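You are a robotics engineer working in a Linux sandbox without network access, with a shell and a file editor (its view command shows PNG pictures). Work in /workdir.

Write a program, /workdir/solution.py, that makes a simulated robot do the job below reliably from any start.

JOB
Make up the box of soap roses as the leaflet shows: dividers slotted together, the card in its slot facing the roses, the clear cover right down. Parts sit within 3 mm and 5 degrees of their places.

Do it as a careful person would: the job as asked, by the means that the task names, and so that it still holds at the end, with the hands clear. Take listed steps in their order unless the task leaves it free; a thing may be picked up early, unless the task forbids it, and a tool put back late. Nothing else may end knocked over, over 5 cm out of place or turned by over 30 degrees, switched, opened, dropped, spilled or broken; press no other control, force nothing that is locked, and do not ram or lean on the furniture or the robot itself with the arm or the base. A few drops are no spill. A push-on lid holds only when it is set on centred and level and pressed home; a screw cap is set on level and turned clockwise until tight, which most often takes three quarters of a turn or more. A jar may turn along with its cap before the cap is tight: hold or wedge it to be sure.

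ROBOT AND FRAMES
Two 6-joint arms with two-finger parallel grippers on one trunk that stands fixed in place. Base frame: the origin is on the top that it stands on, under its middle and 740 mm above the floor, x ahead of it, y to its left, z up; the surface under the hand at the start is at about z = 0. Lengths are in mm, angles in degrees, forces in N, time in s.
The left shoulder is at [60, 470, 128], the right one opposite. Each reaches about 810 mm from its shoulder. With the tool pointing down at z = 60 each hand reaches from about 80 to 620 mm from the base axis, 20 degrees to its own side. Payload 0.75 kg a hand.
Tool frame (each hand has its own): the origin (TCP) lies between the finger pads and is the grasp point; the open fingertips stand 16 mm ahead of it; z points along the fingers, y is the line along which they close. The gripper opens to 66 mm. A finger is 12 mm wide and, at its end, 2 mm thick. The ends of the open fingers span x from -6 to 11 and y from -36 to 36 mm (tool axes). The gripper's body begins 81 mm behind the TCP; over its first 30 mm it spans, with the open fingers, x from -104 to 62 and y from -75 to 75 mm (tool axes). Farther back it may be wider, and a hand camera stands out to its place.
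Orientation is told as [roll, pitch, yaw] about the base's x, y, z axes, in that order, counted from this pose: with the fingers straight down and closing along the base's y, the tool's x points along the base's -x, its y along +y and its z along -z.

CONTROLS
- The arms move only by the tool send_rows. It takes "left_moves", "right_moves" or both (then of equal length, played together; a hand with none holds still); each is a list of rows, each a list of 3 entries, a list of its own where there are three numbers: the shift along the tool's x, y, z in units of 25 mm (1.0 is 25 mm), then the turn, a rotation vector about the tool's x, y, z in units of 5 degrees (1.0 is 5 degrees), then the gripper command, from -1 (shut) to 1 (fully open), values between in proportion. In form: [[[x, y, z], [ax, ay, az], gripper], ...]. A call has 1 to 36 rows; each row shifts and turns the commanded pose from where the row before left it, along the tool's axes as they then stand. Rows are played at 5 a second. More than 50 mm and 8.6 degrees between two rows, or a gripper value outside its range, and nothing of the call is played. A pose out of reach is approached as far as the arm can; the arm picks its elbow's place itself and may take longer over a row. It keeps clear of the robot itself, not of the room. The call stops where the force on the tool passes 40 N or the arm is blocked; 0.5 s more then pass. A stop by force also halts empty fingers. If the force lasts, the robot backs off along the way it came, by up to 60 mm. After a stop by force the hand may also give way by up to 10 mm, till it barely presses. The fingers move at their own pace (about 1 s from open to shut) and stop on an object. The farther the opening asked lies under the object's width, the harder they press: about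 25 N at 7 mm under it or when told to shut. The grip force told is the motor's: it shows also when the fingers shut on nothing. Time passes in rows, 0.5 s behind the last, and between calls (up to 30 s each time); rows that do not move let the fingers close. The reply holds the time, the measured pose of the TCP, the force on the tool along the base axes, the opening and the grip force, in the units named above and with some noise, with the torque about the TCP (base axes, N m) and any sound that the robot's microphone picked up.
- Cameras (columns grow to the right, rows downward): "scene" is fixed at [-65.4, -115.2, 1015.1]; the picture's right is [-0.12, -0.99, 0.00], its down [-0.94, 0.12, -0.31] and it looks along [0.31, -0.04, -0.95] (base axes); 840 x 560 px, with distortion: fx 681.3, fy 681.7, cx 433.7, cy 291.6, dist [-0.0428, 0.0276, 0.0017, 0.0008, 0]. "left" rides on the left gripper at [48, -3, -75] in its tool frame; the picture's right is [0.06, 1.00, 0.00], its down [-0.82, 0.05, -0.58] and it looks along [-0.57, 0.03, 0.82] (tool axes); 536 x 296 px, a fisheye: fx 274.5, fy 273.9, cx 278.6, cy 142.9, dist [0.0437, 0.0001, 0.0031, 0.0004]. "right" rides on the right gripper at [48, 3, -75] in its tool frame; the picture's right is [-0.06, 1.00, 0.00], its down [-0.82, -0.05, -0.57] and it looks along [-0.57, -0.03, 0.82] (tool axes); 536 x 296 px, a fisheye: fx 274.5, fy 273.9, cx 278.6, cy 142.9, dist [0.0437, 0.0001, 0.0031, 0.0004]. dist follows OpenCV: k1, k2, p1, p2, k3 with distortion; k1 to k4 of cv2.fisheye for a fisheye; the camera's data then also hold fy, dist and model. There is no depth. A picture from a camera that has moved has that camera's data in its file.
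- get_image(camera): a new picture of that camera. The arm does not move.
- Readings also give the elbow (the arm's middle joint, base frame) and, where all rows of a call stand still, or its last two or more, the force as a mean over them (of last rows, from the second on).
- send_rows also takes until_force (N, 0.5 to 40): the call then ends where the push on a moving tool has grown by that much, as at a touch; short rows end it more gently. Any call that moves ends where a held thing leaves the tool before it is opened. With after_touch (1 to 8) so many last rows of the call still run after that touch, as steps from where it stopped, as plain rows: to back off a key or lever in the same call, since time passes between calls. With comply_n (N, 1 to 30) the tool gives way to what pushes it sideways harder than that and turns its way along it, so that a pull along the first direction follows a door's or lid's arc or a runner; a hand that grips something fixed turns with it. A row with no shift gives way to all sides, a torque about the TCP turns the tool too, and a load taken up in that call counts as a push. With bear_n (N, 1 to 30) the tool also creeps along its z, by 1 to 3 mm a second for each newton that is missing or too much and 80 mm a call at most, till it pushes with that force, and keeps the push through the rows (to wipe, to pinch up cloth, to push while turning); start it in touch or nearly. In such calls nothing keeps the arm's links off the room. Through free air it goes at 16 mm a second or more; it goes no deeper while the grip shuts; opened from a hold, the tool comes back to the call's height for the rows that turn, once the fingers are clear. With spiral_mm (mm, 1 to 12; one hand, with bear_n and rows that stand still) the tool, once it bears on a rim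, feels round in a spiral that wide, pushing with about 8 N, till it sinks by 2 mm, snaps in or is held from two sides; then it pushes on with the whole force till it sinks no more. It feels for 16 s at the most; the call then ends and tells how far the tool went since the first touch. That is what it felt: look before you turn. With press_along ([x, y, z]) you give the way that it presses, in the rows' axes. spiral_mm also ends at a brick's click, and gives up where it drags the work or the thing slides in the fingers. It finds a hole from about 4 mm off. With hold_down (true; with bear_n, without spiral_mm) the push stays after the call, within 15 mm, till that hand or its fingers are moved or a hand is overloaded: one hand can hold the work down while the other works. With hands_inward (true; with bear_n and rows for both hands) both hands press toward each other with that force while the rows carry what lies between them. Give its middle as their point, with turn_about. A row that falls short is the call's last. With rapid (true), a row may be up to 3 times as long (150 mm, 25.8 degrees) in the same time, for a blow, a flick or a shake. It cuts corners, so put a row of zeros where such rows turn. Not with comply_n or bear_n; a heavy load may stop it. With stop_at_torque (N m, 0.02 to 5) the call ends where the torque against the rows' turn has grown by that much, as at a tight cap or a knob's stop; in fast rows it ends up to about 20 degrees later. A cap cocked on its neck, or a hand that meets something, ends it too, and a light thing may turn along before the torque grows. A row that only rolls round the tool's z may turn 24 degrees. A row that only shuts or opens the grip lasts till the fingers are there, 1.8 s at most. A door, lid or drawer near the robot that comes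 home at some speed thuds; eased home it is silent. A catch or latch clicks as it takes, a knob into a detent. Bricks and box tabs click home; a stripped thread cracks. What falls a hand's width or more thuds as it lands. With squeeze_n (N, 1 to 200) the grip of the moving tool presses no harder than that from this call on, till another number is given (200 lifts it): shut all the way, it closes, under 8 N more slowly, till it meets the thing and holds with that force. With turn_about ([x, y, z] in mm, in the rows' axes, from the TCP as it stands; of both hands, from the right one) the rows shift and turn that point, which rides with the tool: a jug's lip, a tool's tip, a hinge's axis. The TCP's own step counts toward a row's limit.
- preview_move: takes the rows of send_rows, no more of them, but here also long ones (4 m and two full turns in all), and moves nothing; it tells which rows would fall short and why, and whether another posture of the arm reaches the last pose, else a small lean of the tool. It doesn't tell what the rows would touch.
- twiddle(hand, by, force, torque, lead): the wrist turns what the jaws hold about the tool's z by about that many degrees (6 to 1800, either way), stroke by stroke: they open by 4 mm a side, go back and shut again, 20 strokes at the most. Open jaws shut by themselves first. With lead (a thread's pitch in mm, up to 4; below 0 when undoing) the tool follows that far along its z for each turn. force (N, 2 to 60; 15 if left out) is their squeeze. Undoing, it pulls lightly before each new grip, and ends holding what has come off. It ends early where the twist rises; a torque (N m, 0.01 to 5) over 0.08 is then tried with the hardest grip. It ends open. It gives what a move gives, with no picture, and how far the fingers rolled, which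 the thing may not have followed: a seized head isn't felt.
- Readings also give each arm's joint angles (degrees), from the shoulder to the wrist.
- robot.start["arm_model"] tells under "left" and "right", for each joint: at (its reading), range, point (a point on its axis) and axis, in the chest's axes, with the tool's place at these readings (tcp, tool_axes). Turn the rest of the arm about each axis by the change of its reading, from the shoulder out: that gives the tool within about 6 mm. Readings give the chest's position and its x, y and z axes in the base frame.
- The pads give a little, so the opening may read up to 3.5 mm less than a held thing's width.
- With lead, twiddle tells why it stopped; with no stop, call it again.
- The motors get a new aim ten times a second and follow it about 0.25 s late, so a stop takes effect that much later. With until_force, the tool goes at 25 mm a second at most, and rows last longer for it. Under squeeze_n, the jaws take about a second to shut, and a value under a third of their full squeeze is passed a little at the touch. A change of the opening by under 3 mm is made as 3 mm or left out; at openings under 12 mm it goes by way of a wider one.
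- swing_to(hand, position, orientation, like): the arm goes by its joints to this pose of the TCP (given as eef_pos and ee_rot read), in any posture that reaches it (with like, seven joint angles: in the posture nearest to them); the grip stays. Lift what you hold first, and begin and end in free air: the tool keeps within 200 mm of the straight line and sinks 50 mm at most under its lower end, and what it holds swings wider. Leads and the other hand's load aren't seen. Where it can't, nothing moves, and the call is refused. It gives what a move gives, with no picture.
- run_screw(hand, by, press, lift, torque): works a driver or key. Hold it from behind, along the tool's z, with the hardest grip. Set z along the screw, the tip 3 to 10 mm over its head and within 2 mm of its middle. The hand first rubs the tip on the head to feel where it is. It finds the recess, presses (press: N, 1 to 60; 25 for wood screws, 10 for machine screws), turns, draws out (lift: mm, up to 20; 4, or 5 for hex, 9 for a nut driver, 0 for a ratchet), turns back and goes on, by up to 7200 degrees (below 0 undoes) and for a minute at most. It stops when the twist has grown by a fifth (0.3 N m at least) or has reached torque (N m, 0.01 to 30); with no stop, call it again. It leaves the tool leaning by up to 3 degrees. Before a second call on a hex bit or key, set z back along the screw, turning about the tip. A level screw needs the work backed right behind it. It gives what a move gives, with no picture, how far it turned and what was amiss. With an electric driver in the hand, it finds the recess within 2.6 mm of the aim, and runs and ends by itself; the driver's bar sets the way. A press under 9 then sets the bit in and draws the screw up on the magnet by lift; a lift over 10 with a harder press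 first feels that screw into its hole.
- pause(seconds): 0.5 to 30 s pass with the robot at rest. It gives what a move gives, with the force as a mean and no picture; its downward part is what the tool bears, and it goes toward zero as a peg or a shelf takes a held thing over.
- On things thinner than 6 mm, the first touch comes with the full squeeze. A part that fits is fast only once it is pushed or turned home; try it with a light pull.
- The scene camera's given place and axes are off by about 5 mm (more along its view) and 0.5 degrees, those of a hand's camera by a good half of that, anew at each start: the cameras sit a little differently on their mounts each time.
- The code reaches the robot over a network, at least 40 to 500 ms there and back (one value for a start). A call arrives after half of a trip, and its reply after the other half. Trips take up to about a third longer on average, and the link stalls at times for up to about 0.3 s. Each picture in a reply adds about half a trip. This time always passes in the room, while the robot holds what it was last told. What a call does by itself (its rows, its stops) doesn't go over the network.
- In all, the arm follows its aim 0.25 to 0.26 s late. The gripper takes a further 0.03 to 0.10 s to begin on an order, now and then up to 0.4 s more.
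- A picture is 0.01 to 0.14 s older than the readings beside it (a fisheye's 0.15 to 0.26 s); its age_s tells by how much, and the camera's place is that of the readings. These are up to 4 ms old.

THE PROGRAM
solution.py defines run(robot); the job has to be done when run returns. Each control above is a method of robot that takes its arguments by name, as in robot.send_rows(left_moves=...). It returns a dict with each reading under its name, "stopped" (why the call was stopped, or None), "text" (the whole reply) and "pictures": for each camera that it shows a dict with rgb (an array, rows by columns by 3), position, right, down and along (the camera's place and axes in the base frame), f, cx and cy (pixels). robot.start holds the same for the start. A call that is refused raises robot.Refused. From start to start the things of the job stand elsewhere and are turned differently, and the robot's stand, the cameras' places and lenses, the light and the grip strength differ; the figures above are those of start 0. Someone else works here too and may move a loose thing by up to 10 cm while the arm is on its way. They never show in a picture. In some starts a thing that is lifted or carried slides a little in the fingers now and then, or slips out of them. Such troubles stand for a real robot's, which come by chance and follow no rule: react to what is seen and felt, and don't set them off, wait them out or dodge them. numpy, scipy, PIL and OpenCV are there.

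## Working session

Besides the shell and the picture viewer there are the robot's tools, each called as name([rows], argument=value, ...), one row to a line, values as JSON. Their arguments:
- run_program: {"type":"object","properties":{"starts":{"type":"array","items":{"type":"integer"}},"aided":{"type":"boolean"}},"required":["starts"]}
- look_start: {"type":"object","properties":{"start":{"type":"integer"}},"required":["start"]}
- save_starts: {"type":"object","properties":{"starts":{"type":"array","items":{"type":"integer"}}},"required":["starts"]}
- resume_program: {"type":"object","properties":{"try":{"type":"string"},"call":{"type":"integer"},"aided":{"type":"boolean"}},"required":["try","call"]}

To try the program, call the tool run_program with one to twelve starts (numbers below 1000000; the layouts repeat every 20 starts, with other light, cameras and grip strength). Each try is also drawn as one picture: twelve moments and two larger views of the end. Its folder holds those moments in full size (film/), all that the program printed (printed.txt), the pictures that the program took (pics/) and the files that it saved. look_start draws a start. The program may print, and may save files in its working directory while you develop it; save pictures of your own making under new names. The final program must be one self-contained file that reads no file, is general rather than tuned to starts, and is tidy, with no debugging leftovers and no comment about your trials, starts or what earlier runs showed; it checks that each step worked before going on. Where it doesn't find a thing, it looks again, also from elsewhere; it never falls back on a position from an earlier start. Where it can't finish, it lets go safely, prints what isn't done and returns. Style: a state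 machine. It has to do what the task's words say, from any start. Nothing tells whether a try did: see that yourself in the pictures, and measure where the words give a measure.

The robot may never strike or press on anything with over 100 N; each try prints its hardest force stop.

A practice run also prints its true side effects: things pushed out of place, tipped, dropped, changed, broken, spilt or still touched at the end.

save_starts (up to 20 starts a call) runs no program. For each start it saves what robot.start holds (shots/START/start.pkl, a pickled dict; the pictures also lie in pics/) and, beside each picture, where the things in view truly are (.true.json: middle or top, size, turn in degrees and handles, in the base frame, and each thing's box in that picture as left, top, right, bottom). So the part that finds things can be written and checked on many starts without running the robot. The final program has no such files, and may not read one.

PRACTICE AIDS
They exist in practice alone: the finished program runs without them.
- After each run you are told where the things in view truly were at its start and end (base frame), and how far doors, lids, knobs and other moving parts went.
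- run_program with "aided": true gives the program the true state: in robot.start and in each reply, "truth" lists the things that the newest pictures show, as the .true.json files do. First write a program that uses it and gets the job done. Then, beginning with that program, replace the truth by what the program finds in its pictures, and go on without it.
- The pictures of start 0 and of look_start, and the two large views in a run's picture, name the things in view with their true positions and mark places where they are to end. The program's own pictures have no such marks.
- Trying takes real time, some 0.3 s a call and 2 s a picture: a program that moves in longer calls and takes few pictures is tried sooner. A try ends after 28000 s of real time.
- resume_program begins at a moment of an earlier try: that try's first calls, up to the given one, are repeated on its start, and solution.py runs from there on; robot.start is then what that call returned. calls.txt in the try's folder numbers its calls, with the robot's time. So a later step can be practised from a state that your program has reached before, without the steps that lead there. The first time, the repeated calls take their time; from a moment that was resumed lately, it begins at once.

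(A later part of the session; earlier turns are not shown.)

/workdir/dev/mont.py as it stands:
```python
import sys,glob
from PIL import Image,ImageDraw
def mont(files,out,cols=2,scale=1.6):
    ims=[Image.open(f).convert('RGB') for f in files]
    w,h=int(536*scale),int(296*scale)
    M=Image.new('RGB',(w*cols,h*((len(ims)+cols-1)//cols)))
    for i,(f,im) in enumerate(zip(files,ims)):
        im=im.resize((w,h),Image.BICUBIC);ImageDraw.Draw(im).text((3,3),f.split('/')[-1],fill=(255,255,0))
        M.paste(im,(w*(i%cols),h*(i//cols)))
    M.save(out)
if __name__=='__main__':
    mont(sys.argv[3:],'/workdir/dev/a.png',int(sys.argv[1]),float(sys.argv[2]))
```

View /workdir/start0/pics/000_scene.png

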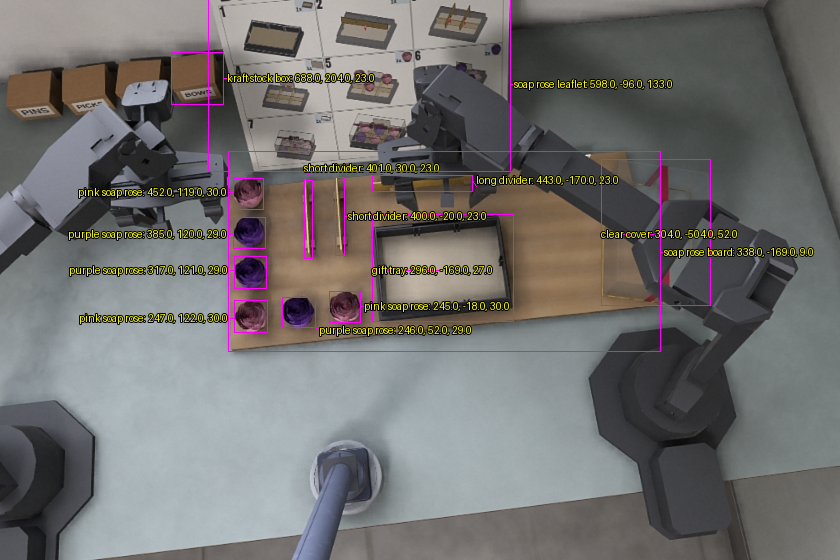

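```bash
cd /workdir; cat dev/tab.py; python dev/tab.py; ls runs/003_start0/pics | head -80; cat shots/0/pics/000_scene.true.json | head -c 3000; cat solution.py
```

```text
import json,pickle,numpy as np
for s in range(20):
    th={}
    allt=[]
    for c in ('scene','right','left'):
        for t in json.load(open(f'shots/{s}/pics/000_{c}.true.json'))['things']:
            k=(t['name'],tuple(t['centre']))
            if k not in th: th[k]=t
    d=pickle.load(open(f'shots/{s}/start.pkl','rb'))
    b=[t for t in th.values() if t['name']=='soap rose board'][0]
    a=np.radians(b['yaw']+90);R=np.array([[np.cos(a),np.sin(a)],[-np.sin(a),np.cos(a)]])
    print('---',s,'board',b['centre'],b['size'],b['yaw'],'cam',d['pictures']['scene']['position'],round(d['pictures']['scene']['f']))
    for t in th.values():
        if t is b or 'kraft' in t['name']: continue
        p=R@(np.array(t['centre'][:2])-b['centre'][:2])
        print('  ',t['name'].ljust(18),t['centre'],np.round(p),t['size'],t['yaw'],t['yaw']-b['yaw'],t['tilt'],t['foot_top_z'], {k:v for k,v in t.items() if k not in('name','centre','size','yaw','tilt','foot_top_z','box')} or '')
--- 0 board [338.0, -169.0, 9.0] [660.0, 270.0, 19.0] -91.0 cam [ -65.4 -115.2 1015.1] 681
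   gift tray          [296.0, -169.0, 27.0] [-42.  -1.] [204.0, 148.0, 36.0] -91.0 0.0 0 [9.0, 45.0] 
   long divider       [443.0, -170.0, 23.0] [105.   1.] [187.0, 2.0, 28.0] -91.0 0.0 0 [9.0, 37.0] 
   short divider      [400.0, -20.0, 23.0] [ 59. 150.] [125.0, 2.0, 28.0] -1.0 90.0 0 [9.0, 37.0] 
   short divider      [401.0, 30.0, 23.0] [ 60. 200.] [125.0, 2.0, 28.0] -1.0 90.0 0 [9.0, 37.0] 
   pink soap rose     [245.0, -18.0, 30.0] [-96. 149.] [46.0, 46.0, 41.0] -91.0 0.0 0 [9.0, 50.0] 
   purple soap rose   [246.0, 52.0, 29.0] [-96. 219.] [46.0, 46.0, 41.0] -41.0 50.0 0 [9.0, 50.0] 
   pink soap rose     [247.0, 122.0, 30.0] [-96. 289.] [46.0, 46.0, 41.0] 9.0 100.0 0 [9.0, 50.0] 
   purple soap rose   [317.0, 121.0, 29.0] [-26. 290.] [46.0, 46.0, 41.0] 59.0 150.0 0 [9.0, 50.0] 
   pink soap rose     [452.0, 119.0, 30.0] [109. 290.] [46.0, 46.0, 41.0] 109.0 200.0 0 [9.0, 50.0] 
   purple soap rose   [385.0, 120.0, 29.0] [ 42. 290.] [46.0, 46.0, 41.0] 159.0 250.0 0 [9.0, 50.0] 
   message card       [440.0, -385.0, 38.0] [ 106. -214.] [72.0, 1.0, 58.0] -91.0 0.0 3 [9.0, 67.0] 
   clear cover        [304.0, -504.0, 52.0] [ -28. -336.] [200.0, 144.0, 87.0] -13.0 78.0 6 [0.0, 104.0] 
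   soap rose leaflet  [598.0, -96.0, 133.0] [259.  78.] [420.0, 193.0, 265.0] -91.0 0.0 0 [0.0, 265.0] 
--- 1 board [345.0, -82.0, 9.0] [660.0, 270.0, 19.0] -92.0 cam [ 103.8 -250.5 1018.7] 710
   gift tray          [267.0, -125.0, 27.0] [-76. -46.] [204.0, 148.0, 36.0] 40.0 132.0 0 [9.0, 45.0] 
   long divider       [450.0, -85.0, 23.0] [105.   1.] [187.0, 2.0, 28.0] -92.0 0.0 0 [9.0, 37.0] 
   short divider      [410.0, 66.0, 23.0] [ 60. 150.] [125.0, 2.0, 28.0] -2.0 90.0 0 [9.0, 37.0] 
   short divider      [412.0, 116.0, 23.0] [ 60. 200.] [125.0, 2.0, 28.0] -2.0 90.0 0 [9.0, 37.0] 
   pink soap rose     [255.0, 72.0, 30.0] [-95. 151.] [46.0, 46.0, 41.0] -92.0 0.0 0 [9.0, 50.0] 
   purple soap rose   [258.0, 142.0, 29.0] [-95. 221.] [46.0, 46.0, 41.0] -42.0 50.0 0 [9.0, 50.0] 
   pink soap rose     [260.0, 212.0, 30.0] [-95. 291.] [46.0, 46.0, 41.0] 8.0 100.0 0 [9.0, 50.0] 
   purple soap rose   [330.0, 209.0, 29.0] [-25. 290.] [46.0, 46.0, 41.0] 58.0 150.0 0 [9.0, 50.0] 
   pink soap rose     [465.0, 204.0, 30.0] [110. 290.] [46.0, 46.0, 41.0] 108.0 200.0 0 [9.0, 50.0] 
   purple soap rose   [398.0, 207.0, 29.0] [ 43. 291.] [46.0, 46.0, 41.0] 158.0 250.0 0 [9.0, 50.0] 
   message card       [441.0, -300.0, 38.0] [ 104. -215.] [72.0, 1.0, 58.0] -92.0 0.0 3 [9.0, 67.0] 
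   clear cover        [298.0, -368.0, 52.0] [ -37. -287.] [200.0, 144.0, 87.0] 180.0 272.0 0 [9.0, 96.0] 
   soap rose leaflet  [613.0, -53.0, 133.0] [267.  38.] [420.0, 193.0, 265.0] -89.0 3.0 0 [0.0, 265.0] 
--- 2 board [304.0, -118.0, 9.0] [660.0, 270.0, 19.0] -89.0 cam [  20.5 -166.2 1061.2] 734
   gift tray          [257.0, -135.0, 27.0] [-47. -16.] [204.0, 148.0, 36.0] -104.0 -15.0 0 [9.0, 45.0] 
   long divider       [409.0, -117.0, 23.0] [105.  -1.] [187.0, 2.0, 28.0] -89.0 0.0 0 [9.0, 37.0] 
   short divider      [363.0, 32.0, 23.0] [ 62. 149.] [125.0, 2.0, 28.0] 1.0 90.0 0 [9.0, 37.0] 
   short divider      [362.0, 82.0, 23.0] [ 61. 199.] [125.0, 2.0, 28.0] 1.0 90.0 0 [9.0, 37.0] 
   pink soap rose     [208.0, 31.0, 30.0] [-93. 151.] [46.0, 46.0, 41.0] -89.0 0.0 0 [9.0, 50.0] 
   purple soap rose   [207.0, 101.0, 29.0] [-93. 221.] [46.0, 46.0, 41.0] -39.0 50.0 0 [9.0, 50.0] 
   pink soap rose     [206.0, 171.0, 30.0] [-93. 291.] [46.0, 46.0, 41.0] 11.0 100.0 0 [9.0, 50.0] 
   purple soap rose   [276.0, 171.0, 29.0] [-23. 289.] [46.0, 46.0, 41.0] 61.0 150.0 0 [9.0, 50.0] 
   pink soap rose     [411.0, 173.0, 30.0] [112. 289.] [46.0, 46.0, 41.0] 111.0 200.0 0 [9.0, 50.0] 
   purple soap rose   [344.0, 172.0, 29.0] [ 45. 289.] [46.0, 46.0, 41.0] 161.0 250.0 0 [9.0, 50.0] 
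   message card       [411.0, -332.0, 38.0] [ 103. -216.] [72.0, 1.0, 58.0] -89.0 0.0 3 [9.0, 67.0] 
   clear cover        [299.0, -431.0, 52.0] [ -10. -313.] [200.0, 144.0, 87.0] -54.0 35.0 0 [9.0, 96.0] 
   soap rose leaflet  [570.0, -116.0, 133.0] [266.  -3.] [420.0, 193.0, 265.0] -88.0 1.0 0 [0.0, 265.0] 
--- 3 board [320.0, -39.0, 9.0] [660.0, 270.0, 19.0] -98.0 cam [ -37.   -12.4 1354.9] 735
   gift tray          [278.0, -33.0, 27.0] [-42.   0.] [204.0, 148.0, 36.0] -98.0 0.0 0 [9.0, 45.0] 
   long divider       [424.0, -53.0, 23.0] [105.   1.] [187.0, 2.0, 28.0] -98.0 0.0 0 [9.0, 37.0] 
   short divider      [400.0, 101.0, 23.0] [ 60. 150.] [125.0, 2.0, 28.0] -8.0 90.0 0 [9.0, 37.0] 
   short divider      [407.0, 151.0, 23.0] [ 60. 200.] [125.0, 2.0, 28.0] -8.0 90.0 0 [9.0, 37.0] 
   pink soap rose     [247.0, 123.0, 30.0] [-95. 150.] [46.0, 46.0, 41.0] -98.0 0.0 0 [9.0, 50.0] 
   purple soap rose   [256.0, 192.0, 29.0] [-96. 220.] [46.0, 46.0, 41.0] -48.0 50.0 0 [9.0, 50.0] 
   pink soap rose     [266.0, 262.0, 30.0] [-95. 291.] [46.0, 46.0, 41.0] 2.0 100.0 0 [9.0, 50.0] 
   purple soap rose   [336.0, 252.0, 29.0] [-25. 290.] [46.0, 46.0, 41.0] 52.0 150.0 0 [9.0, 50.0] 
   pink soap rose     [469.0, 233.0, 30.0] [110. 290.] [46.0, 46.0, 41.0] 102.0 200.0 0 [9.0, 50.0] 
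   purple soap rose   [403.0, 242.0, 29.0] [ 43. 290.] [46.0, 46.0, 41.0] 152.0 250.0 0 [9.0, 50.0] 
   message card       [393.0, -266.0, 38.0] [ 104. -215.] [72.0, 1.0, 58.0] -98.0 0.0 3 [9.0, 67.0] 
   clear cover        [240.0, -287.0, 52.0] [ -45. -257.] [200.0, 144.0, 87.0] 78.0 176.0 0 [9.0, 96.0] 
   soap rose leaflet  [620.0, -38.0, 133.0] [297.  43.] [420.0, 193.0, 265.0] -88.0 10.0 0 [0.0, 265.0] 
--- 4 board [357.0, -146.0, 9.0] [660.0, 270.0, 19.0] -88.0 cam [  95.1 -168.2 1051. ] 735
   gift tray          [315.0, -148.0, 27.0] [-42.  -1.] [204.0, 148.0, 36.0] -88.0 0.0 0 [9.0, 45.0] 
   long divider       [462.0, -142.0, 23.0] [105.   0.] [187.0, 2.0, 28.0] -88.0 0.0 0 [9.0, 37.0] 
   short divider      [411.0, 6.0, 23.0] [ 59. 150.] [125.0, 2.0, 28.0] 2.0 90.0 0 [9.0, 37.0] 
   short divider      [409.0, 56.0, 23.0] [ 59. 200.] [125.0, 2.0, 28.0] 2.0 90.0 0 [9.0, 37.0] 
   pink soap rose     [256.0, 0.0, 30.0] [-96. 149.] [46.0, 46.0, 41.0] -88.0 0.0 0 [9.0, 50.0] 
   purple soap rose   [254.0, 70.0, 29.0] [-95. 219.] [46.0, 46.0, 41.0] -38.0 50.0 0 [9.0, 50.0] 
   pink soap rose     [251.0, 140.0, 30.0] [-96. 290.] [46.0, 46.0, 41.0] 12.0 100.0 0 [9.0, 50.0] 
   purple soap rose   [321.0, 143.0, 29.0] [-26. 290.] [46.0, 46.0, 41.0] 62.0 150.0 0 [9.0, 50.0] 
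   pink soap rose     [456.0, 148.0, 30.0] [109. 290.] [46.0, 46.0, 41.0] 112.0 200.0 0 [9.0, 50.0] 
   purple soap rose   [389.0, 145.0, 29.0] [ 42. 290.] [46.0, 46.0, 41.0] 162.0 250.0 0 [9.0, 50.0] 
   message card       [468.0, -357.0, 38.0] [ 104. -215.] [72.0, 1.0, 58.0] -88.0 0.0 3 [9.0, 67.0] 
   clear cover        [313.0, -444.0, 51.0] [ -54. -296.] [200.0, 144.0, 87.0] -22.0 66.0 6 [0.0, 102.0] 
   soap rose leaflet  [621.0, -178.0, 133.0] [263. -41.] [420.0, 193.0, 265.0] -91.0 -3.0 0 [0.0, 265.0] 
--- 5 board [347.0, -170.0, 9.0] [660.0, 270.0, 19.0] -90.0 cam [-326.8  391.1  441.8] 735
   gift tray          [305.0, -169.0, 27.0] [-42.   1.] [204.0, 148.0, 36.0] -90.0 0.0 0 [9.0, 45.0] 
   long divider       [452.0, -170.0, 23.0] [105.   0.] [187.0, 2.0, 28.0] -90.0 0.0 0 [9.0, 37.0] 
   short divider      [407.0, -20.0, 23.0] [ 60. 150.] [125.0, 2.0, 28.0] 0.0 90.0 0 [9.0, 37.0] 
   short divider      [407.0, 30.0, 23.0] [ 60. 200.] [125.0, 2.0, 28.0] 0.0 90.0 0 [9.0, 37.0] 
   pink soap rose     [252.0, -19.0, 30.0] [-95. 151.] [46.0, 46.0, 41.0] -90.0 0.0 0 [9.0, 50.0] 
   purple soap rose   [253.0, 51.0, 29.0] [-94. 221.] [46.0, 46.0, 41.0] -40.0 50.0 0 [9.0, 50.0] 
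   pink soap rose     [253.0, 121.0, 30.0] [-94. 291.] [46.0, 46.0, 41.0] 10.0 100.0 0 [9.0, 50.0] 
   purple soap rose   [323.0, 121.0, 29.0] [-24. 291.] [46.0, 46.0, 41.0] 60.0 150.0 0 [9.0, 50.0] 
   pink soap rose     [458.0, 120.0, 30.0] [111. 290.] [46.0, 46.0, 41.0] 110.0 200.0 0 [9.0, 50.0] 
   purple soap rose   [391.0, 120.0, 29.0] [ 44. 290.] [46.0, 46.0, 41.0] 160.0 250.0 0 [9.0, 50.0] 
   message card       [449.0, -385.0, 38.0] [ 102. -215.] [72.0, 1.0, 58.0] -90.0 0.0 3 [9.0, 67.0] 
   clear cover        [314.0, -458.0, 52.0] [ -33. -288.] [200.0, 144.0, 87.0] -178.0 -88.0 0 [9.0, 96.0] 
   soap rose leaflet  [600.0, -178.0, 133.0] [253.  -8.] [420.0, 193.0, 265.0] -90.0 0.0 0 [0.0, 265.0] 
--- 6 board [343.0, -168.0, 9.0] [660.0, 270.0, 19.0] -91.0 cam [ -92.5 -220.2 1345.4] 735
   gift tray          [301.0, -167.0, 27.0] [-42.   0.] [204.0, 148.0, 36.0] -91.0 0.0 0 [9.0, 45.0] 
   long divider       [448.0, -169.0, 23.0] [105.   1.] [187.0, 2.0, 28.0] -91.0 0.0 0 [9.0, 37.0] 
   short divider      [405.0, -19.0, 23.0] [ 59. 150.] [125.0, 2.0, 28.0] -1.0 90.0 0 [9.0, 37.0] 
   short divider      [406.0, 31.0, 23.0] [ 60. 200.] [125.0, 2.0, 28.0] -1.0 90.0 0 [9.0, 37.0] 
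   pink soap rose     [250.0, -16.0, 30.0] [-96. 150.] [46.0, 46.0, 41.0] -91.0 0.0 0 [9.0, 50.0] 
   purple soap rose   [251.0, 54.0, 29.0] [-96. 220.] [46.0, 46.0, 41.0] -41.0 50.0 0 [9.0, 50.0] 
   pink soap rose     [253.0, 124.0, 30.0] [-95. 290.] [46.0, 46.0, 41.0] 9.0 100.0 0 [9.0, 50.0] 
   purple soap rose   [323.0, 123.0, 29.0] [-25. 291.] [46.0, 46.0, 41.0] 59.0 150.0 0 [9.0, 50.0] 
   pink soap rose     [458.0, 120.0, 30.0] [110. 290.] [46.0, 46.0, 41.0] 109.0 200.0 0 [9.0, 50.0] 
   purple soap rose   [391.0, 121.0, 29.0] [ 43. 290.] [46.0, 46.0, 41.0] 159.0 250.0 0 [9.0, 50.0] 
   message card       [443.0, -384.0, 38.0] [ 104. -214.] [72.0, 1.0, 58.0] -91.0 0.0 3 [9.0, 67.0] 
   clear cover        [261.0, -398.0, 52.0] [ -78. -231.] [200.0, 144.0, 87.0] 99.0 190.0 0 [9.0, 96.0] 
   soap rose leaflet  [622.0, -92.0, 133.0] [278.  81.] [420.0, 193.0, 265.0] -91.0 0.0 0 [0.0, 265.0] 
--- 7 board [352.0, -161.0, 9.0] [660.0, 270.0, 19.0] -89.0 cam [ 124.5  -99.3 1019.7] 602
   gift tray          [310.0, -162.0, 27.0] [-42.  -0.] [204.0, 148.0, 36.0] -89.0 0.0 0 [9.0, 45.0] 
   long divider       [457.0, -159.0, 23.0] [105.   0.] [187.0, 2.0, 28.0] -89.0 0.0 0 [9.0, 37.0] 
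   short divider      [408.0, -10.0, 23.0] [ 59. 150.] [125.0, 2.0, 28.0] 1.0 90.0 0 [9.0, 37.0] 
   short divider      [407.0, 40.0, 23.0] [ 58. 200.] [125.0, 2.0, 28.0] 1.0 90.0 0 [9.0, 37.0] 
   pink soap rose     [253.0, -13.0, 30.0] [-96. 150.] [46.0, 46.0, 41.0] -89.0 0.0 0 [9.0, 50.0] 
   purple soap rose   [252.0, 57.0, 29.0] [-96. 220.] [46.0, 46.0, 41.0] -39.0 50.0 0 [9.0, 50.0] 
   pink soap rose     [250.0, 127.0, 30.0] [-97. 290.] [46.0, 46.0, 41.0] 11.0 100.0 0 [9.0, 50.0] 
   purple soap rose   [320.0, 128.0, 29.0] [-27. 290.] [46.0, 46.0, 41.0] 61.0 150.0 0 [9.0, 50.0] 
   pink soap rose     [455.0, 131.0, 30.0] [108. 290.] [46.0, 46.0, 41.0] 111.0 200.0 0 [9.0, 50.0] 
   purple soap rose   [388.0, 130.0, 29.0] [ 41. 290.] [46.0, 46.0, 41.0] 161.0 250.0 0 [9.0, 50.0] 
   message card       [460.0, -374.0, 38.0] [ 104. -215.] [72.0, 1.0, 58.0] -89.0 0.0 3 [9.0, 67.0] 
   clear cover        [332.0, -396.0, 52.0] [ -24. -235.] [200.0, 144.0, 87.0] 1.0 90.0 0 [9.0, 96.0] 
   soap rose leaflet  [622.0, -161.0, 133.0] [270.  -5.] [420.0, 193.0, 265.0] -90.0 -1.0 0 [0.0, 265.0] 
--- 8 board [291.0, -42.0, 9.0] [660.0, 270.0, 19.0] -91.0 cam [-133.6  242.4 1337.7] 735
   gift tray          [222.0, -41.0, 27.0] [-69.  -0.] [204.0, 148.0, 36.0] -171.0 -80.0 0 [9.0, 45.0] 
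   long divider       [396.0, -44.0, 23.0] [105.  -0.] [187.0, 2.0, 28.0] -91.0 0.0 0 [9.0, 37.0] 
   short divider      [353.0, 107.0, 23.0] [ 59. 150.] [125.0, 2.0, 28.0] -1.0 90.0 0 [9.0, 37.0] 
   short divider      [354.0, 157.0, 23.0] [ 60. 200.] [125.0, 2.0, 28.0] -1.0 90.0 0 [9.0, 37.0] 
   pink soap rose     [198.0, 109.0, 30.0] [-96. 149.] [46.0, 46.0, 41.0] -91.0 0.0 0 [9.0, 50.0] 
   purple soap rose   [199.0, 179.0, 29.0] [-96. 219.] [46.0, 46.0, 41.0] -41.0 50.0 0 [9.0, 50.0] 
   pink soap rose     [201.0, 249.0, 30.0] [-95. 289.] [46.0, 46.0, 41.0] 9.0 100.0 0 [9.0, 50.0] 
   purple soap rose   [271.0, 248.0, 29.0] [-25. 290.] [46.0, 46.0, 41.0] 59.0 150.0 0 [9.0, 50.0] 
   pink soap rose     [406.0, 246.0, 30.0] [110. 290.] [46.0, 46.0, 41.0] 109.0 200.0 0 [9.0, 50.0] 
   purple soap rose   [339.0, 247.0, 29.0] [ 43. 290.] [46.0, 46.0, 41.0] 159.0 250.0 0 [9.0, 50.0] 
   message card       [392.0, -258.0, 38.0] [ 105. -214.] [72.0, 1.0, 58.0] -91.0 0.0 3 [9.0, 67.0] 
   clear cover        [208.0, -290.0, 52.0] [ -79. -249.] [200.0, 144.0, 87.0] -5.0 86.0 0 [9.0, 96.0] 
   soap rose leaflet  [560.0, -80.0, 133.0] [270. -33.] [420.0, 193.0, 265.0] -92.0 -1.0 0 [0.0, 265.0] 
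--- 9 board [359.0, -154.0, 9.0] [660.0, 270.0, 19.0] -88.0 cam [  59.5 -310.6  993.6] 735
   gift tray          [317.0, -156.0, 27.0] [-42.  -1.] [204.0, 148.0, 36.0] -88.0 0.0 0 [9.0, 45.0] 
   long divider       [464.0, -151.0, 23.0] [105.  -1.] [187.0, 2.0, 28.0] -88.0 0.0 0 [9.0, 37.0] 
   short divider      [414.0, -2.0, 23.0] [ 60. 150.] [125.0, 2.0, 28.0] 2.0 90.0 0 [9.0, 37.0] 
   short divider      [413.0, 48.0, 23.0] [ 61. 200.] [125.0, 2.0, 28.0] 2.0 90.0 0 [9.0, 37.0] 
   pink soap rose     [260.0, -7.0, 30.0] [-94. 150.] [46.0, 46.0, 41.0] -88.0 0.0 0 [9.0, 50.0] 
   purple soap rose   [257.0, 62.0, 29.0] [-94. 219.] [46.0, 46.0, 41.0] -38.0 50.0 0 [9.0, 50.0] 
   pink soap rose     [255.0, 132.0, 30.0] [-94. 289.] [46.0, 46.0, 41.0] 12.0 100.0 0 [9.0, 50.0] 
   purple soap rose   [325.0, 135.0, 29.0] [-24. 290.] [46.0, 46.0, 41.0] 62.0 150.0 0 [9.0, 50.0] 
   pink soap rose     [460.0, 139.0, 30.0] [111. 289.] [46.0, 46.0, 41.0] 112.0 200.0 0 [9.0, 50.0] 
   purple soap rose   [393.0, 137.0, 29.0] [ 44. 290.] [46.0, 46.0, 41.0] 162.0 250.0 0 [9.0, 50.0] 
   message card       [470.0, -366.0, 38.0] [ 104. -216.] [72.0, 1.0, 58.0] -88.0 0.0 3 [9.0, 67.0] 
   clear cover        [308.0, -395.0, 52.0] [ -59. -239.] [200.0, 144.0, 87.0] -175.0 -87.0 0 [9.0, 96.0] 
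   soap rose leaflet  [620.0, -150.0, 133.0] [261.  -5.] [420.0, 193.0, 265.0] -90.0 -2.0 0 [0.0, 265.0] 
--- 10 board [342.0, -75.0, 9.0] [660.0, 270.0, 19.0] -90.0 cam [-529.2 1465.9 1365.9] 735
< truncated lines 158-215 >
...7.0, 2.0, 28.0] -89.0 0.0 0 [9.0, 37.0] 
   short divider      [411.0, -18.0, 23.0] [ 61. 150.] [125.0, 2.0, 28.0] 1.0 90.0 0 [9.0, 37.0] 
   short divider      [410.0, 32.0, 23.0] [ 60. 200.] [125.0, 2.0, 28.0] 1.0 90.0 0 [9.0, 37.0] 
   pink soap rose     [256.0, -20.0, 30.0] [-94. 151.] [46.0, 46.0, 41.0] -89.0 0.0 0 [9.0, 50.0] 
   purple soap rose   [255.0, 50.0, 29.0] [-94. 221.] [46.0, 46.0, 41.0] -39.0 50.0 0 [9.0, 50.0] 
   pink soap rose     [254.0, 120.0, 30.0] [-94. 291.] [46.0, 46.0, 41.0] 11.0 100.0 0 [9.0, 50.0] 
   purple soap rose   [324.0, 121.0, 29.0] [-24. 290.] [46.0, 46.0, 41.0] 61.0 150.0 0 [9.0, 50.0] 
   pink soap rose     [460.0, 138.0, 30.0] [112. 305.] [46.0, 46.0, 41.0] 7.0 96.0 0 [9.0, 50.0] 
   purple soap rose   [392.0, 122.0, 29.0] [ 44. 290.] [46.0, 46.0, 41.0] 161.0 250.0 0 [9.0, 50.0] 
   message card       [459.0, -383.0, 38.0] [ 102. -216.] [72.0, 1.0, 58.0] -89.0 0.0 3 [9.0, 67.0] 
   clear cover        [331.0, -404.0, 52.0] [ -26. -235.] [200.0, 144.0, 87.0] 1.0 90.0 0 [9.0, 96.0] 
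   soap rose leaflet  [611.0, -130.0, 133.0] [259.  34.] [420.0, 193.0, 265.0] -90.0 -1.0 0 [0.0, 265.0] 
--- 15 board [306.0, -112.0, 9.0] [660.0, 270.0, 19.0] -89.0 cam [  -1.4  -38.8 1003.1] 639
   gift tray          [224.0, -132.0, 27.0] [-82. -19.] [204.0, 148.0, 36.0] -149.0 -60.0 0 [9.0, 45.0] 
   long divider       [411.0, -110.0, 23.0] [105.   0.] [187.0, 2.0, 28.0] -89.0 0.0 0 [9.0, 37.0] 
   short divider      [364.0, 39.0, 23.0] [ 61. 150.] [125.0, 2.0, 28.0] 1.0 90.0 0 [9.0, 37.0] 
   short divider      [363.0, 89.0, 23.0] [ 60. 200.] [125.0, 2.0, 28.0] 1.0 90.0 0 [9.0, 37.0] 
   pink soap rose     [209.0, 37.0, 30.0] [-94. 151.] [46.0, 46.0, 41.0] -89.0 0.0 0 [9.0, 50.0] 
   purple soap rose   [208.0, 107.0, 29.0] [-94. 221.] [46.0, 46.0, 41.0] -39.0 50.0 0 [9.0, 50.0] 
   pink soap rose     [207.0, 177.0, 30.0] [-94. 291.] [46.0, 46.0, 41.0] 11.0 100.0 0 [9.0, 50.0] 
   purple soap rose   [277.0, 178.0, 29.0] [-24. 290.] [46.0, 46.0, 41.0] 61.0 150.0 0 [9.0, 50.0] 
   pink soap rose     [412.0, 180.0, 30.0] [111. 290.] [46.0, 46.0, 41.0] 111.0 200.0 0 [9.0, 50.0] 
   purple soap rose   [345.0, 179.0, 29.0] [ 44. 290.] [46.0, 46.0, 41.0] 161.0 250.0 0 [9.0, 50.0] 
   message card       [412.0, -325.0, 38.0] [ 102. -215.] [72.0, 1.0, 58.0] -89.0 0.0 3 [9.0, 67.0] 
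   clear cover        [284.0, -347.0, 52.0] [ -26. -235.] [200.0, 144.0, 87.0] 1.0 90.0 0 [9.0, 96.0] 
   soap rose leaflet  [567.0, -148.0, 133.0] [260. -41.] [420.0, 193.0, 265.0] -91.0 -2.0 0 [0.0, 265.0] 
--- 16 board [345.0, -101.0, 9.0] [660.0, 270.0, 19.0] -89.0 cam [ -26.   -69.5 1036.2] 675
   gift tray          [277.0, -76.0, 27.0] [-68.  26.] [204.0, 148.0, 36.0] -178.0 -89.0 0 [9.0, 45.0] 
   long divider       [450.0, -99.0, 23.0] [105.   0.] [187.0, 2.0, 28.0] -89.0 0.0 0 [9.0, 37.0] 
   short divider      [403.0, 50.0, 23.0] [ 61. 150.] [125.0, 2.0, 28.0] 1.0 90.0 0 [9.0, 37.0] 
   short divider      [402.0, 100.0, 23.0] [ 60. 200.] [125.0, 2.0, 28.0] 1.0 90.0 0 [9.0, 37.0] 
   pink soap rose     [248.0, 48.0, 30.0] [-94. 151.] [46.0, 46.0, 41.0] -89.0 0.0 0 [9.0, 50.0] 
   purple soap rose   [247.0, 118.0, 29.0] [-94. 221.] [46.0, 46.0, 41.0] -39.0 50.0 0 [9.0, 50.0] 
   pink soap rose     [246.0, 188.0, 30.0] [-94. 291.] [46.0, 46.0, 41.0] 11.0 100.0 0 [9.0, 50.0] 
   purple soap rose   [316.0, 189.0, 29.0] [-24. 290.] [46.0, 46.0, 41.0] 61.0 150.0 0 [9.0, 50.0] 
   pink soap rose     [450.0, 191.0, 30.0] [110. 290.] [46.0, 46.0, 41.0] 111.0 200.0 0 [9.0, 50.0] 
   purple soap rose   [384.0, 190.0, 29.0] [ 44. 290.] [46.0, 46.0, 41.0] 161.0 250.0 0 [9.0, 50.0] 
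   message card       [453.0, -314.0, 38.0] [ 104. -215.] [72.0, 1.0, 58.0] -89.0 0.0 3 [9.0, 67.0] 
   clear cover        [307.0, -422.0, 51.0] [ -44. -320.] [200.0, 144.0, 87.0] -37.0 52.0 4 [0.0, 102.0] 
   soap rose leaflet  [603.0, -96.0, 133.0] [258.   0.] [420.0, 193.0, 265.0] -88.0 1.0 0 [0.0, 265.0] 
--- 17 board [348.0, -167.0, 9.0] [660.0, 270.0, 19.0] -91.0 cam [-176.4   21.5 1276.3] 735
   gift tray          [326.0, -192.0, 27.0] [-22. -25.] [204.0, 148.0, 36.0] -72.0 19.0 0 [9.0, 45.0] 
   long divider       [453.0, -170.0, 23.0] [105.  -1.] [187.0, 2.0, 28.0] -91.0 0.0 0 [9.0, 37.0] 
   short divider      [412.0, -19.0, 23.0] [ 61. 149.] [125.0, 2.0, 28.0] -1.0 90.0 0 [9.0, 37.0] 
   short divider      [413.0, 31.0, 23.0] [ 62. 199.] [125.0, 2.0, 28.0] -1.0 90.0 0 [9.0, 37.0] 
   pink soap rose     [257.0, -15.0, 30.0] [-94. 150.] [46.0, 46.0, 41.0] -91.0 0.0 0 [9.0, 50.0] 
   purple soap rose   [259.0, 55.0, 29.0] [-93. 220.] [46.0, 46.0, 41.0] -41.0 50.0 0 [9.0, 50.0] 
   pink soap rose     [260.0, 125.0, 30.0] [-93. 290.] [46.0, 46.0, 41.0] 9.0 100.0 0 [9.0, 50.0] 
   purple soap rose   [330.0, 123.0, 29.0] [-23. 290.] [46.0, 46.0, 41.0] 59.0 150.0 0 [9.0, 50.0] 
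   pink soap rose     [465.0, 120.0, 30.0] [112. 289.] [46.0, 46.0, 41.0] 109.0 200.0 0 [9.0, 50.0] 
   purple soap rose   [398.0, 122.0, 29.0] [ 45. 290.] [46.0, 46.0, 41.0] 159.0 250.0 0 [9.0, 50.0] 
   message card       [446.0, -385.0, 38.0] [ 102. -216.] [72.0, 1.0, 58.0] -91.0 0.0 3 [9.0, 67.0] 
   clear cover        [317.0, -401.0, 52.0] [ -27. -235.] [200.0, 144.0, 87.0] -1.0 90.0 0 [9.0, 96.0] 
   soap rose leaflet  [611.0, -141.0, 133.0] [263.  31.] [420.0, 193.0, 265.0] -88.0 3.0 0 [0.0, 265.0] 
--- 18 board [351.0, -136.0, 9.0] [660.0, 270.0, 19.0] -90.0 cam [ 124.9  -73.3 1016.7] 622
   gift tray          [327.0, -168.0, 27.0] [-24. -32.] [204.0, 148.0, 36.0] -93.0 -3.0 0 [9.0, 45.0] 
   long divider       [456.0, -137.0, 23.0] [105.  -1.] [187.0, 2.0, 28.0] -90.0 0.0 0 [9.0, 37.0] 
   short divider      [412.0, 14.0, 23.0] [ 61. 150.] [125.0, 2.0, 28.0] 0.0 90.0 0 [9.0, 37.0] 
   short divider      [413.0, 64.0, 23.0] [ 62. 200.] [125.0, 2.0, 28.0] 0.0 90.0 0 [9.0, 37.0] 
   pink soap rose     [257.0, 15.0, 30.0] [-94. 151.] [46.0, 46.0, 41.0] -90.0 0.0 0 [9.0, 50.0] 
   purple soap rose   [258.0, 85.0, 29.0] [-93. 221.] [46.0, 46.0, 41.0] -40.0 50.0 0 [9.0, 50.0] 
   pink soap rose     [258.0, 155.0, 30.0] [-93. 291.] [46.0, 46.0, 41.0] 10.0 100.0 0 [9.0, 50.0] 
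   purple soap rose   [328.0, 154.0, 29.0] [-23. 290.] [46.0, 46.0, 41.0] 60.0 150.0 0 [9.0, 50.0] 
   pink soap rose     [463.0, 153.0, 30.0] [112. 289.] [46.0, 46.0, 41.0] 110.0 200.0 0 [9.0, 50.0] 
   purple soap rose   [396.0, 154.0, 29.0] [ 45. 290.] [46.0, 46.0, 41.0] 160.0 250.0 0 [9.0, 50.0] 
   message card       [453.0, -352.0, 38.0] [ 102. -216.] [72.0, 1.0, 58.0] -90.0 0.0 3 [9.0, 67.0] 
   clear cover        [324.0, -371.0, 52.0] [ -27. -235.] [200.0, 144.0, 87.0] 0.0 90.0 0 [9.0, 96.0] 
   soap rose leaflet  [613.0, -113.0, 133.0] [262.  23.] [420.0, 193.0, 265.0] -90.0 0.0 0 [0.0, 265.0] 
--- 19 board [340.0, -150.0, 9.0] [660.0, 270.0, 19.0] -90.0 cam [-242.3 -245.9 1331. ] 735
   gift tray          [298.0, -150.0, 27.0] [-42.   0.] [204.0, 148.0, 36.0] -90.0 0.0 0 [9.0, 45.0] 
   long divider       [445.0, -150.0, 23.0] [105.   0.] [187.0, 2.0, 28.0] -90.0 0.0 0 [9.0, 37.0] 
   short divider      [400.0, 0.0, 23.0] [ 60. 150.] [125.0, 2.0, 28.0] 0.0 90.0 0 [9.0, 37.0] 
   short divider      [400.0, 50.0, 23.0] [ 60. 200.] [125.0, 2.0, 28.0] 0.0 90.0 0 [9.0, 37.0] 
   pink soap rose     [245.0, 0.0, 30.0] [-95. 150.] [46.0, 46.0, 41.0] -90.0 0.0 0 [9.0, 50.0] 
   purple soap rose   [245.0, 70.0, 29.0] [-95. 220.] [46.0, 46.0, 41.0] -40.0 50.0 0 [9.0, 50.0] 
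   pink soap rose     [245.0, 140.0, 30.0] [-95. 290.] [46.0, 46.0, 41.0] 10.0 100.0 0 [9.0, 50.0] 
   purple soap rose   [315.0, 140.0, 29.0] [-25. 290.] [46.0, 46.0, 41.0] 60.0 150.0 0 [9.0, 50.0] 
   pink soap rose     [450.0, 140.0, 30.0] [110. 290.] [46.0, 46.0, 41.0] 110.0 200.0 0 [9.0, 50.0] 
   purple soap rose   [383.0, 140.0, 29.0] [ 43. 290.] [46.0, 46.0, 41.0] 160.0 250.0 0 [9.0, 50.0] 
   message card       [444.0, -365.0, 38.0] [ 104. -215.] [72.0, 1.0, 58.0] -90.0 0.0 3 [9.0, 67.0] 
   clear cover        [294.0, -470.0, 52.0] [ -46. -320.] [200.0, 144.0, 87.0] -124.0 -34.0 0 [9.0, 96.0] 
   soap rose leaflet  [620.0, -220.0, 133.0] [280. -70.] [420.0, 193.0, 265.0] -90.0 0.0 0 [0.0, 265.0] 
000_left.json
000_left.png
000_right.json
000_right.png
000_scene.json
000_scene.png
002_right.json
002_right.png
004_right.json
004_right.png
006_right.json
006_right.png
008_right.json
008_right.png
011_right.json
011_right.png
013_right.json
013_right.png
015_right.json
015_right.png
018_right.json
018_right.png
020_right.json
020_right.png
022_right.json
022_right.png
026_right.json
026_right.png
028_right.json
028_right.png
030_right.json
030_right.png
033_right.json
033_right.png
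035_left.json
035_left.png
037_left.json
037_left.png
038_scene.json
038_scene.png
{"time_s": 0.0, "things": [{"name": "gift tray", "centre": [296.0, -169.0, 27.0], "size": [204.0, 148.0, 36.0], "yaw": -91.0, "tilt": 0, "foot_top_z": [9.0, 45.0], "box": [372, 214, 513, 321]}, {"name": "long divider", "centre": [443.0, -170.0, 23.0], "size": [187.0, 2.0, 28.0], "yaw": -91.0, "tilt": 0, "foot_top_z": [9.0, 37.0], "box": [372, 175, 472, 191]}, {"name": "short divider", "centre": [400.0, -20.0, 23.0], "size": [125.0, 2.0, 28.0], "yaw": -1.0, "tilt": 0, "foot_top_z": [9.0, 37.0], "box": [335, 177, 344, 255]}, {"name": "short divider", "centre": [401.0, 30.0, 23.0], "size": [125.0, 2.0, 28.0], "yaw": -1.0, "tilt": 0, "foot_top_z": [9.0, 37.0], "box": [304, 180, 312, 258]}, {"name": "pink soap rose", "centre": [245.0, -18.0, 30.0], "size": [46.0, 46.0, 41.0], "yaw": -91.0, "tilt": 0, "foot_top_z": [9.0, 50.0], "box": [329, 291, 360, 322]}, {"name": "purple soap rose", "centre": [246.0, 52.0, 29.0], "size": [46.0, 46.0, 41.0], "yaw": -41.0, "tilt": 0, "foot_top_z": [9.0, 50.0], "box": [282, 297, 315, 327]}, {"name": "pink soap rose", "centre": [247.0, 122.0, 30.0], "size": [46.0, 46.0, 41.0], "yaw": 9.0, "tilt": 0, "foot_top_z": [9.0, 50.0], "box": [234, 300, 267, 332]}, {"name": "purple soap rose", "centre": [317.0, 121.0, 29.0], "size": [46.0, 46.0, 41.0], "yaw": 59.0, "tilt": 0, "foot_top_z": [9.0, 50.0], "box": [234, 256, 266, 288]}, {"name": "pink soap rose", "centre": [452.0, 119.0, 30.0], "size": [46.0, 46.0, 41.0], "yaw": 109.0, "tilt": 0, "foot_top_z": [9.0, 50.0], "box": [233, 178, 263, 209]}, {"name": "purple soap rose", "centre": [385.0, 120.0, 29.0], "size": [46.0, 46.0, 41.0], "yaw": 159.0, "tilt": 0, "foot_top_z": [9.0, 50.0], "box": [233, 217, 265, 248]}, {"name":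 "message card", "centre": [440.0, -385.0, 38.0], "size": [72.0, 1.0, 58.0], "yaw": -91.0, "tilt": 3, "foot_top_z": [9.0, 67.0]}, {"name": "clear cover", "centre": [304.0, -504.0, 52.0], "size": [200.0, 144.0, 87.0], "yaw": -13.0, "tilt": 6, "foot_top_z": [0.0, 104.0], "box": [601, 159, 710, 305]}, {"name": "soap rose board", "centre": [338.0, -169.0, 9.0], "size": [660.0, 270.0, 19.0], "yaw": -91.0, "tilt": 0, "foot_top_z": [0.0, 19.0], "box": [228, 151, 660, 351]}, {"name": "soap rose leaflet", "centre": [598.0, -96.0, 133.0], "size": [420.0, 193.0, 265.0], "yaw": -91.0, "tilt": 0, "foot_top_z": [0.0, 265.0], "box": [208, -6, 510, 171]}, {"name": "kraft stock box", "centre": [688.0, 204.0, 23.0], "size": [72.0, 62.0, 46.0], "yaw": -88.0, "tilt": 0, "foot_top_z": [0.0, 47.0], "box": [171, 52, 223, 104]}]}import numpy as np, pickle, time
from scipy.spatial.transform import Rotation as Rot
R0=np.diag([-1.,1.,-1.])
def pose(r,h):
    T=np.eye(4);T[:3,:3]=Rot.from_euler('xyz',r[h+'_ee_rot'],degrees=True).as_matrix()@R0;T[:3,3]=r[h+'_eef_pos'];return T
def mk(p,rpy):
    T=np.eye(4);T[:3,:3]=Rot.from_euler('xyz',rpy,degrees=True).as_matrix()@R0;T[:3,3]=p;return T
def rows(A,B,g,step=30,ang=7):
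    rv=Rot.from_matrix(A[:3,:3].T@B[:3,:3]).as_rotvec(degrees=True)
    d=B[:3,3]-A[:3,3]
    n=int(max(1,np.ceil(np.linalg.norm(d)/step),np.ceil(np.linalg.norm(rv)/ang)))
    out=[];R=A[:3,:3]
    for i in range(n):
        out.append([(R.T@d/n/25).tolist(),(rv/n/5).tolist(),g])
        R=R@Rot.from_rotvec(rv/n,degrees=True).as_matrix()
    return out
import numpy as np, cv2, json, glob
from scipy.spatial.transform import Rotation as Rot
def se3(p=(0,0,0),rv=(0,0,0)):
    T=np.eye(4);T[:3,:3]=Rot.from_rotvec(rv,degrees=True).as_matrix();T[:3,3]=p;return T
def inv(T):
    U=np.eye(4);U[:3,:3]=T[:3,:3].T;U[:3,3]=-T[:3,:3].T@T[:3,3];return U
def app(T,P): return np.asarray(P,float)@T[:3,:3].T+T[:3,3]
def app(T,P): return np.asarray(P,float)@T[:3,:3].T+T[:3,3]
J=[0,1,3,4,5,6]
class Kin:
    def __init__(s,st,h):
        m=st['arm_model'][h];s.q0=np.array(m['at'])[J];s.p=np.array(m['point'])[J]+st['chest position'];a=np.array(m['axis'])[J];s.a=a/np.linalg.norm(a,axis=1)[:,None]
        s.T0=np.eye(4);s.T0[:3,:3]=Rot.from_matrix(np.array(m['tool_axes']).T).as_matrix();s.T0[:3,3]=np.array(m['tcp'])+st['chest position']
    def fk(s,q,full=False):
        T=np.eye(4);A=[];P=[]
        for a,p,d in zip(s.a,s.p,np.asarray(q)-s.q0):
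            A.append(T[:3,:3]@a);P.append(app(T,p))
            U=se3(rv=a*d);U[:3,3]=p-U[:3,:3]@p;T=T@U
        T=T@s.T0
        return (T,np.array(A),np.array(P)) if full else T
    def ik(s,T,q):
        q=np.array(q,float)
        for _ in range(30):
            U,A,P=s.fk(q,True)
            e=np.r_[T[:3,3]-U[:3,3],Rot.from_matrix(T[:3,:3]@U[:3,:3].T).as_rotvec(degrees=True)]
            Jm=np.r_[np.radians(np.cross(A,U[:3,3]-P)).T,A.T]
            d=np.linalg.solve(Jm,e);q+=d*min(1,15/max(abs(d).max(),1e-9))
            if abs(d).max()<1e-5:break
        return q

def run(robot):
    r=robot.start;h='right'
    np.set_printoptions(precision=2,suppress=True,linewidth=200)
    k=Kin(r,h);cmd=pose(r,h);rng=np.random.default_rng(0)
    def path(Ts,hold=0,**kw):
        nonlocal r,cmd
        rr=[]
        for B in Ts: rr+=rows(cmd,B,1);cmd=B
        r=robot.send_rows(**{h+'_moves':rr+[[[0,0,0],[0,0,0],1]]*hold},**kw)
        return k.ik(pose(r,h),np.array(r[h+'_joint angles'])[J])
    def err(T):
        U=pose(r,h);return np.r_[U[:3,3]-T[:3,3],Rot.from_matrix(U[:3,:3]@T[:3,:3].T).as_rotvec(degrees=True)]
    q=np.array(r[h+'_joint angles'])[J]
    db=np.array([.3,.7,.6,.35,.45,.4])
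    for P in ([300,-169,120],[400,-80,110]):
        T=mk(P,[0,0,40]);qt=k.ik(T,q)
        for mode in 'ABCDE':
            q=path([k.fk(qt+rng.normal(0,2,6))]);off=np.zeros(6)
            q=path([T])
            for it in range(6):
                if mode=='A': q=path([k.fk(qt+off+db*a) for a in(-3,-3,-1.5,0)],1)
                if mode=='B': q=path([k.fk(qt+off+db*a) for a in(3,-3,2.5,-2.2,1.9,-1.6,1.3,-1,.7,-.4,0)],0)
                if mode=='C': q=path([k.fk(qt+off)],1)
                if mode=='D': q=path([k.fk(qt+off+db*a) for a in(-3,-3,-2.5,-2,-1.6,-1.2,-.8,-.4,0)],0)
                if mode=='E': q=path([k.fk(qt+off+db*a) for a in(2.4,2.4,-2,-2,1.6,1.6,-1.3,-1.3,1,1,-.7,-.7,0)],0)
                print(mode,it,err(T),q-qt,off)
                off+=(qt-q)*(.8 if it<2 else .6)
            path([cmd],12);print(' rest',err(T))
```

```bash
cd /workdir; python dev/mont.py 3 1.2 runs/003_start0/pics/0{02,04,06,08,11,13,15,18,20,22,26,28,30,33}_right.png runs/003_start0/pics/037_left.png
```

```text
(no output)
```

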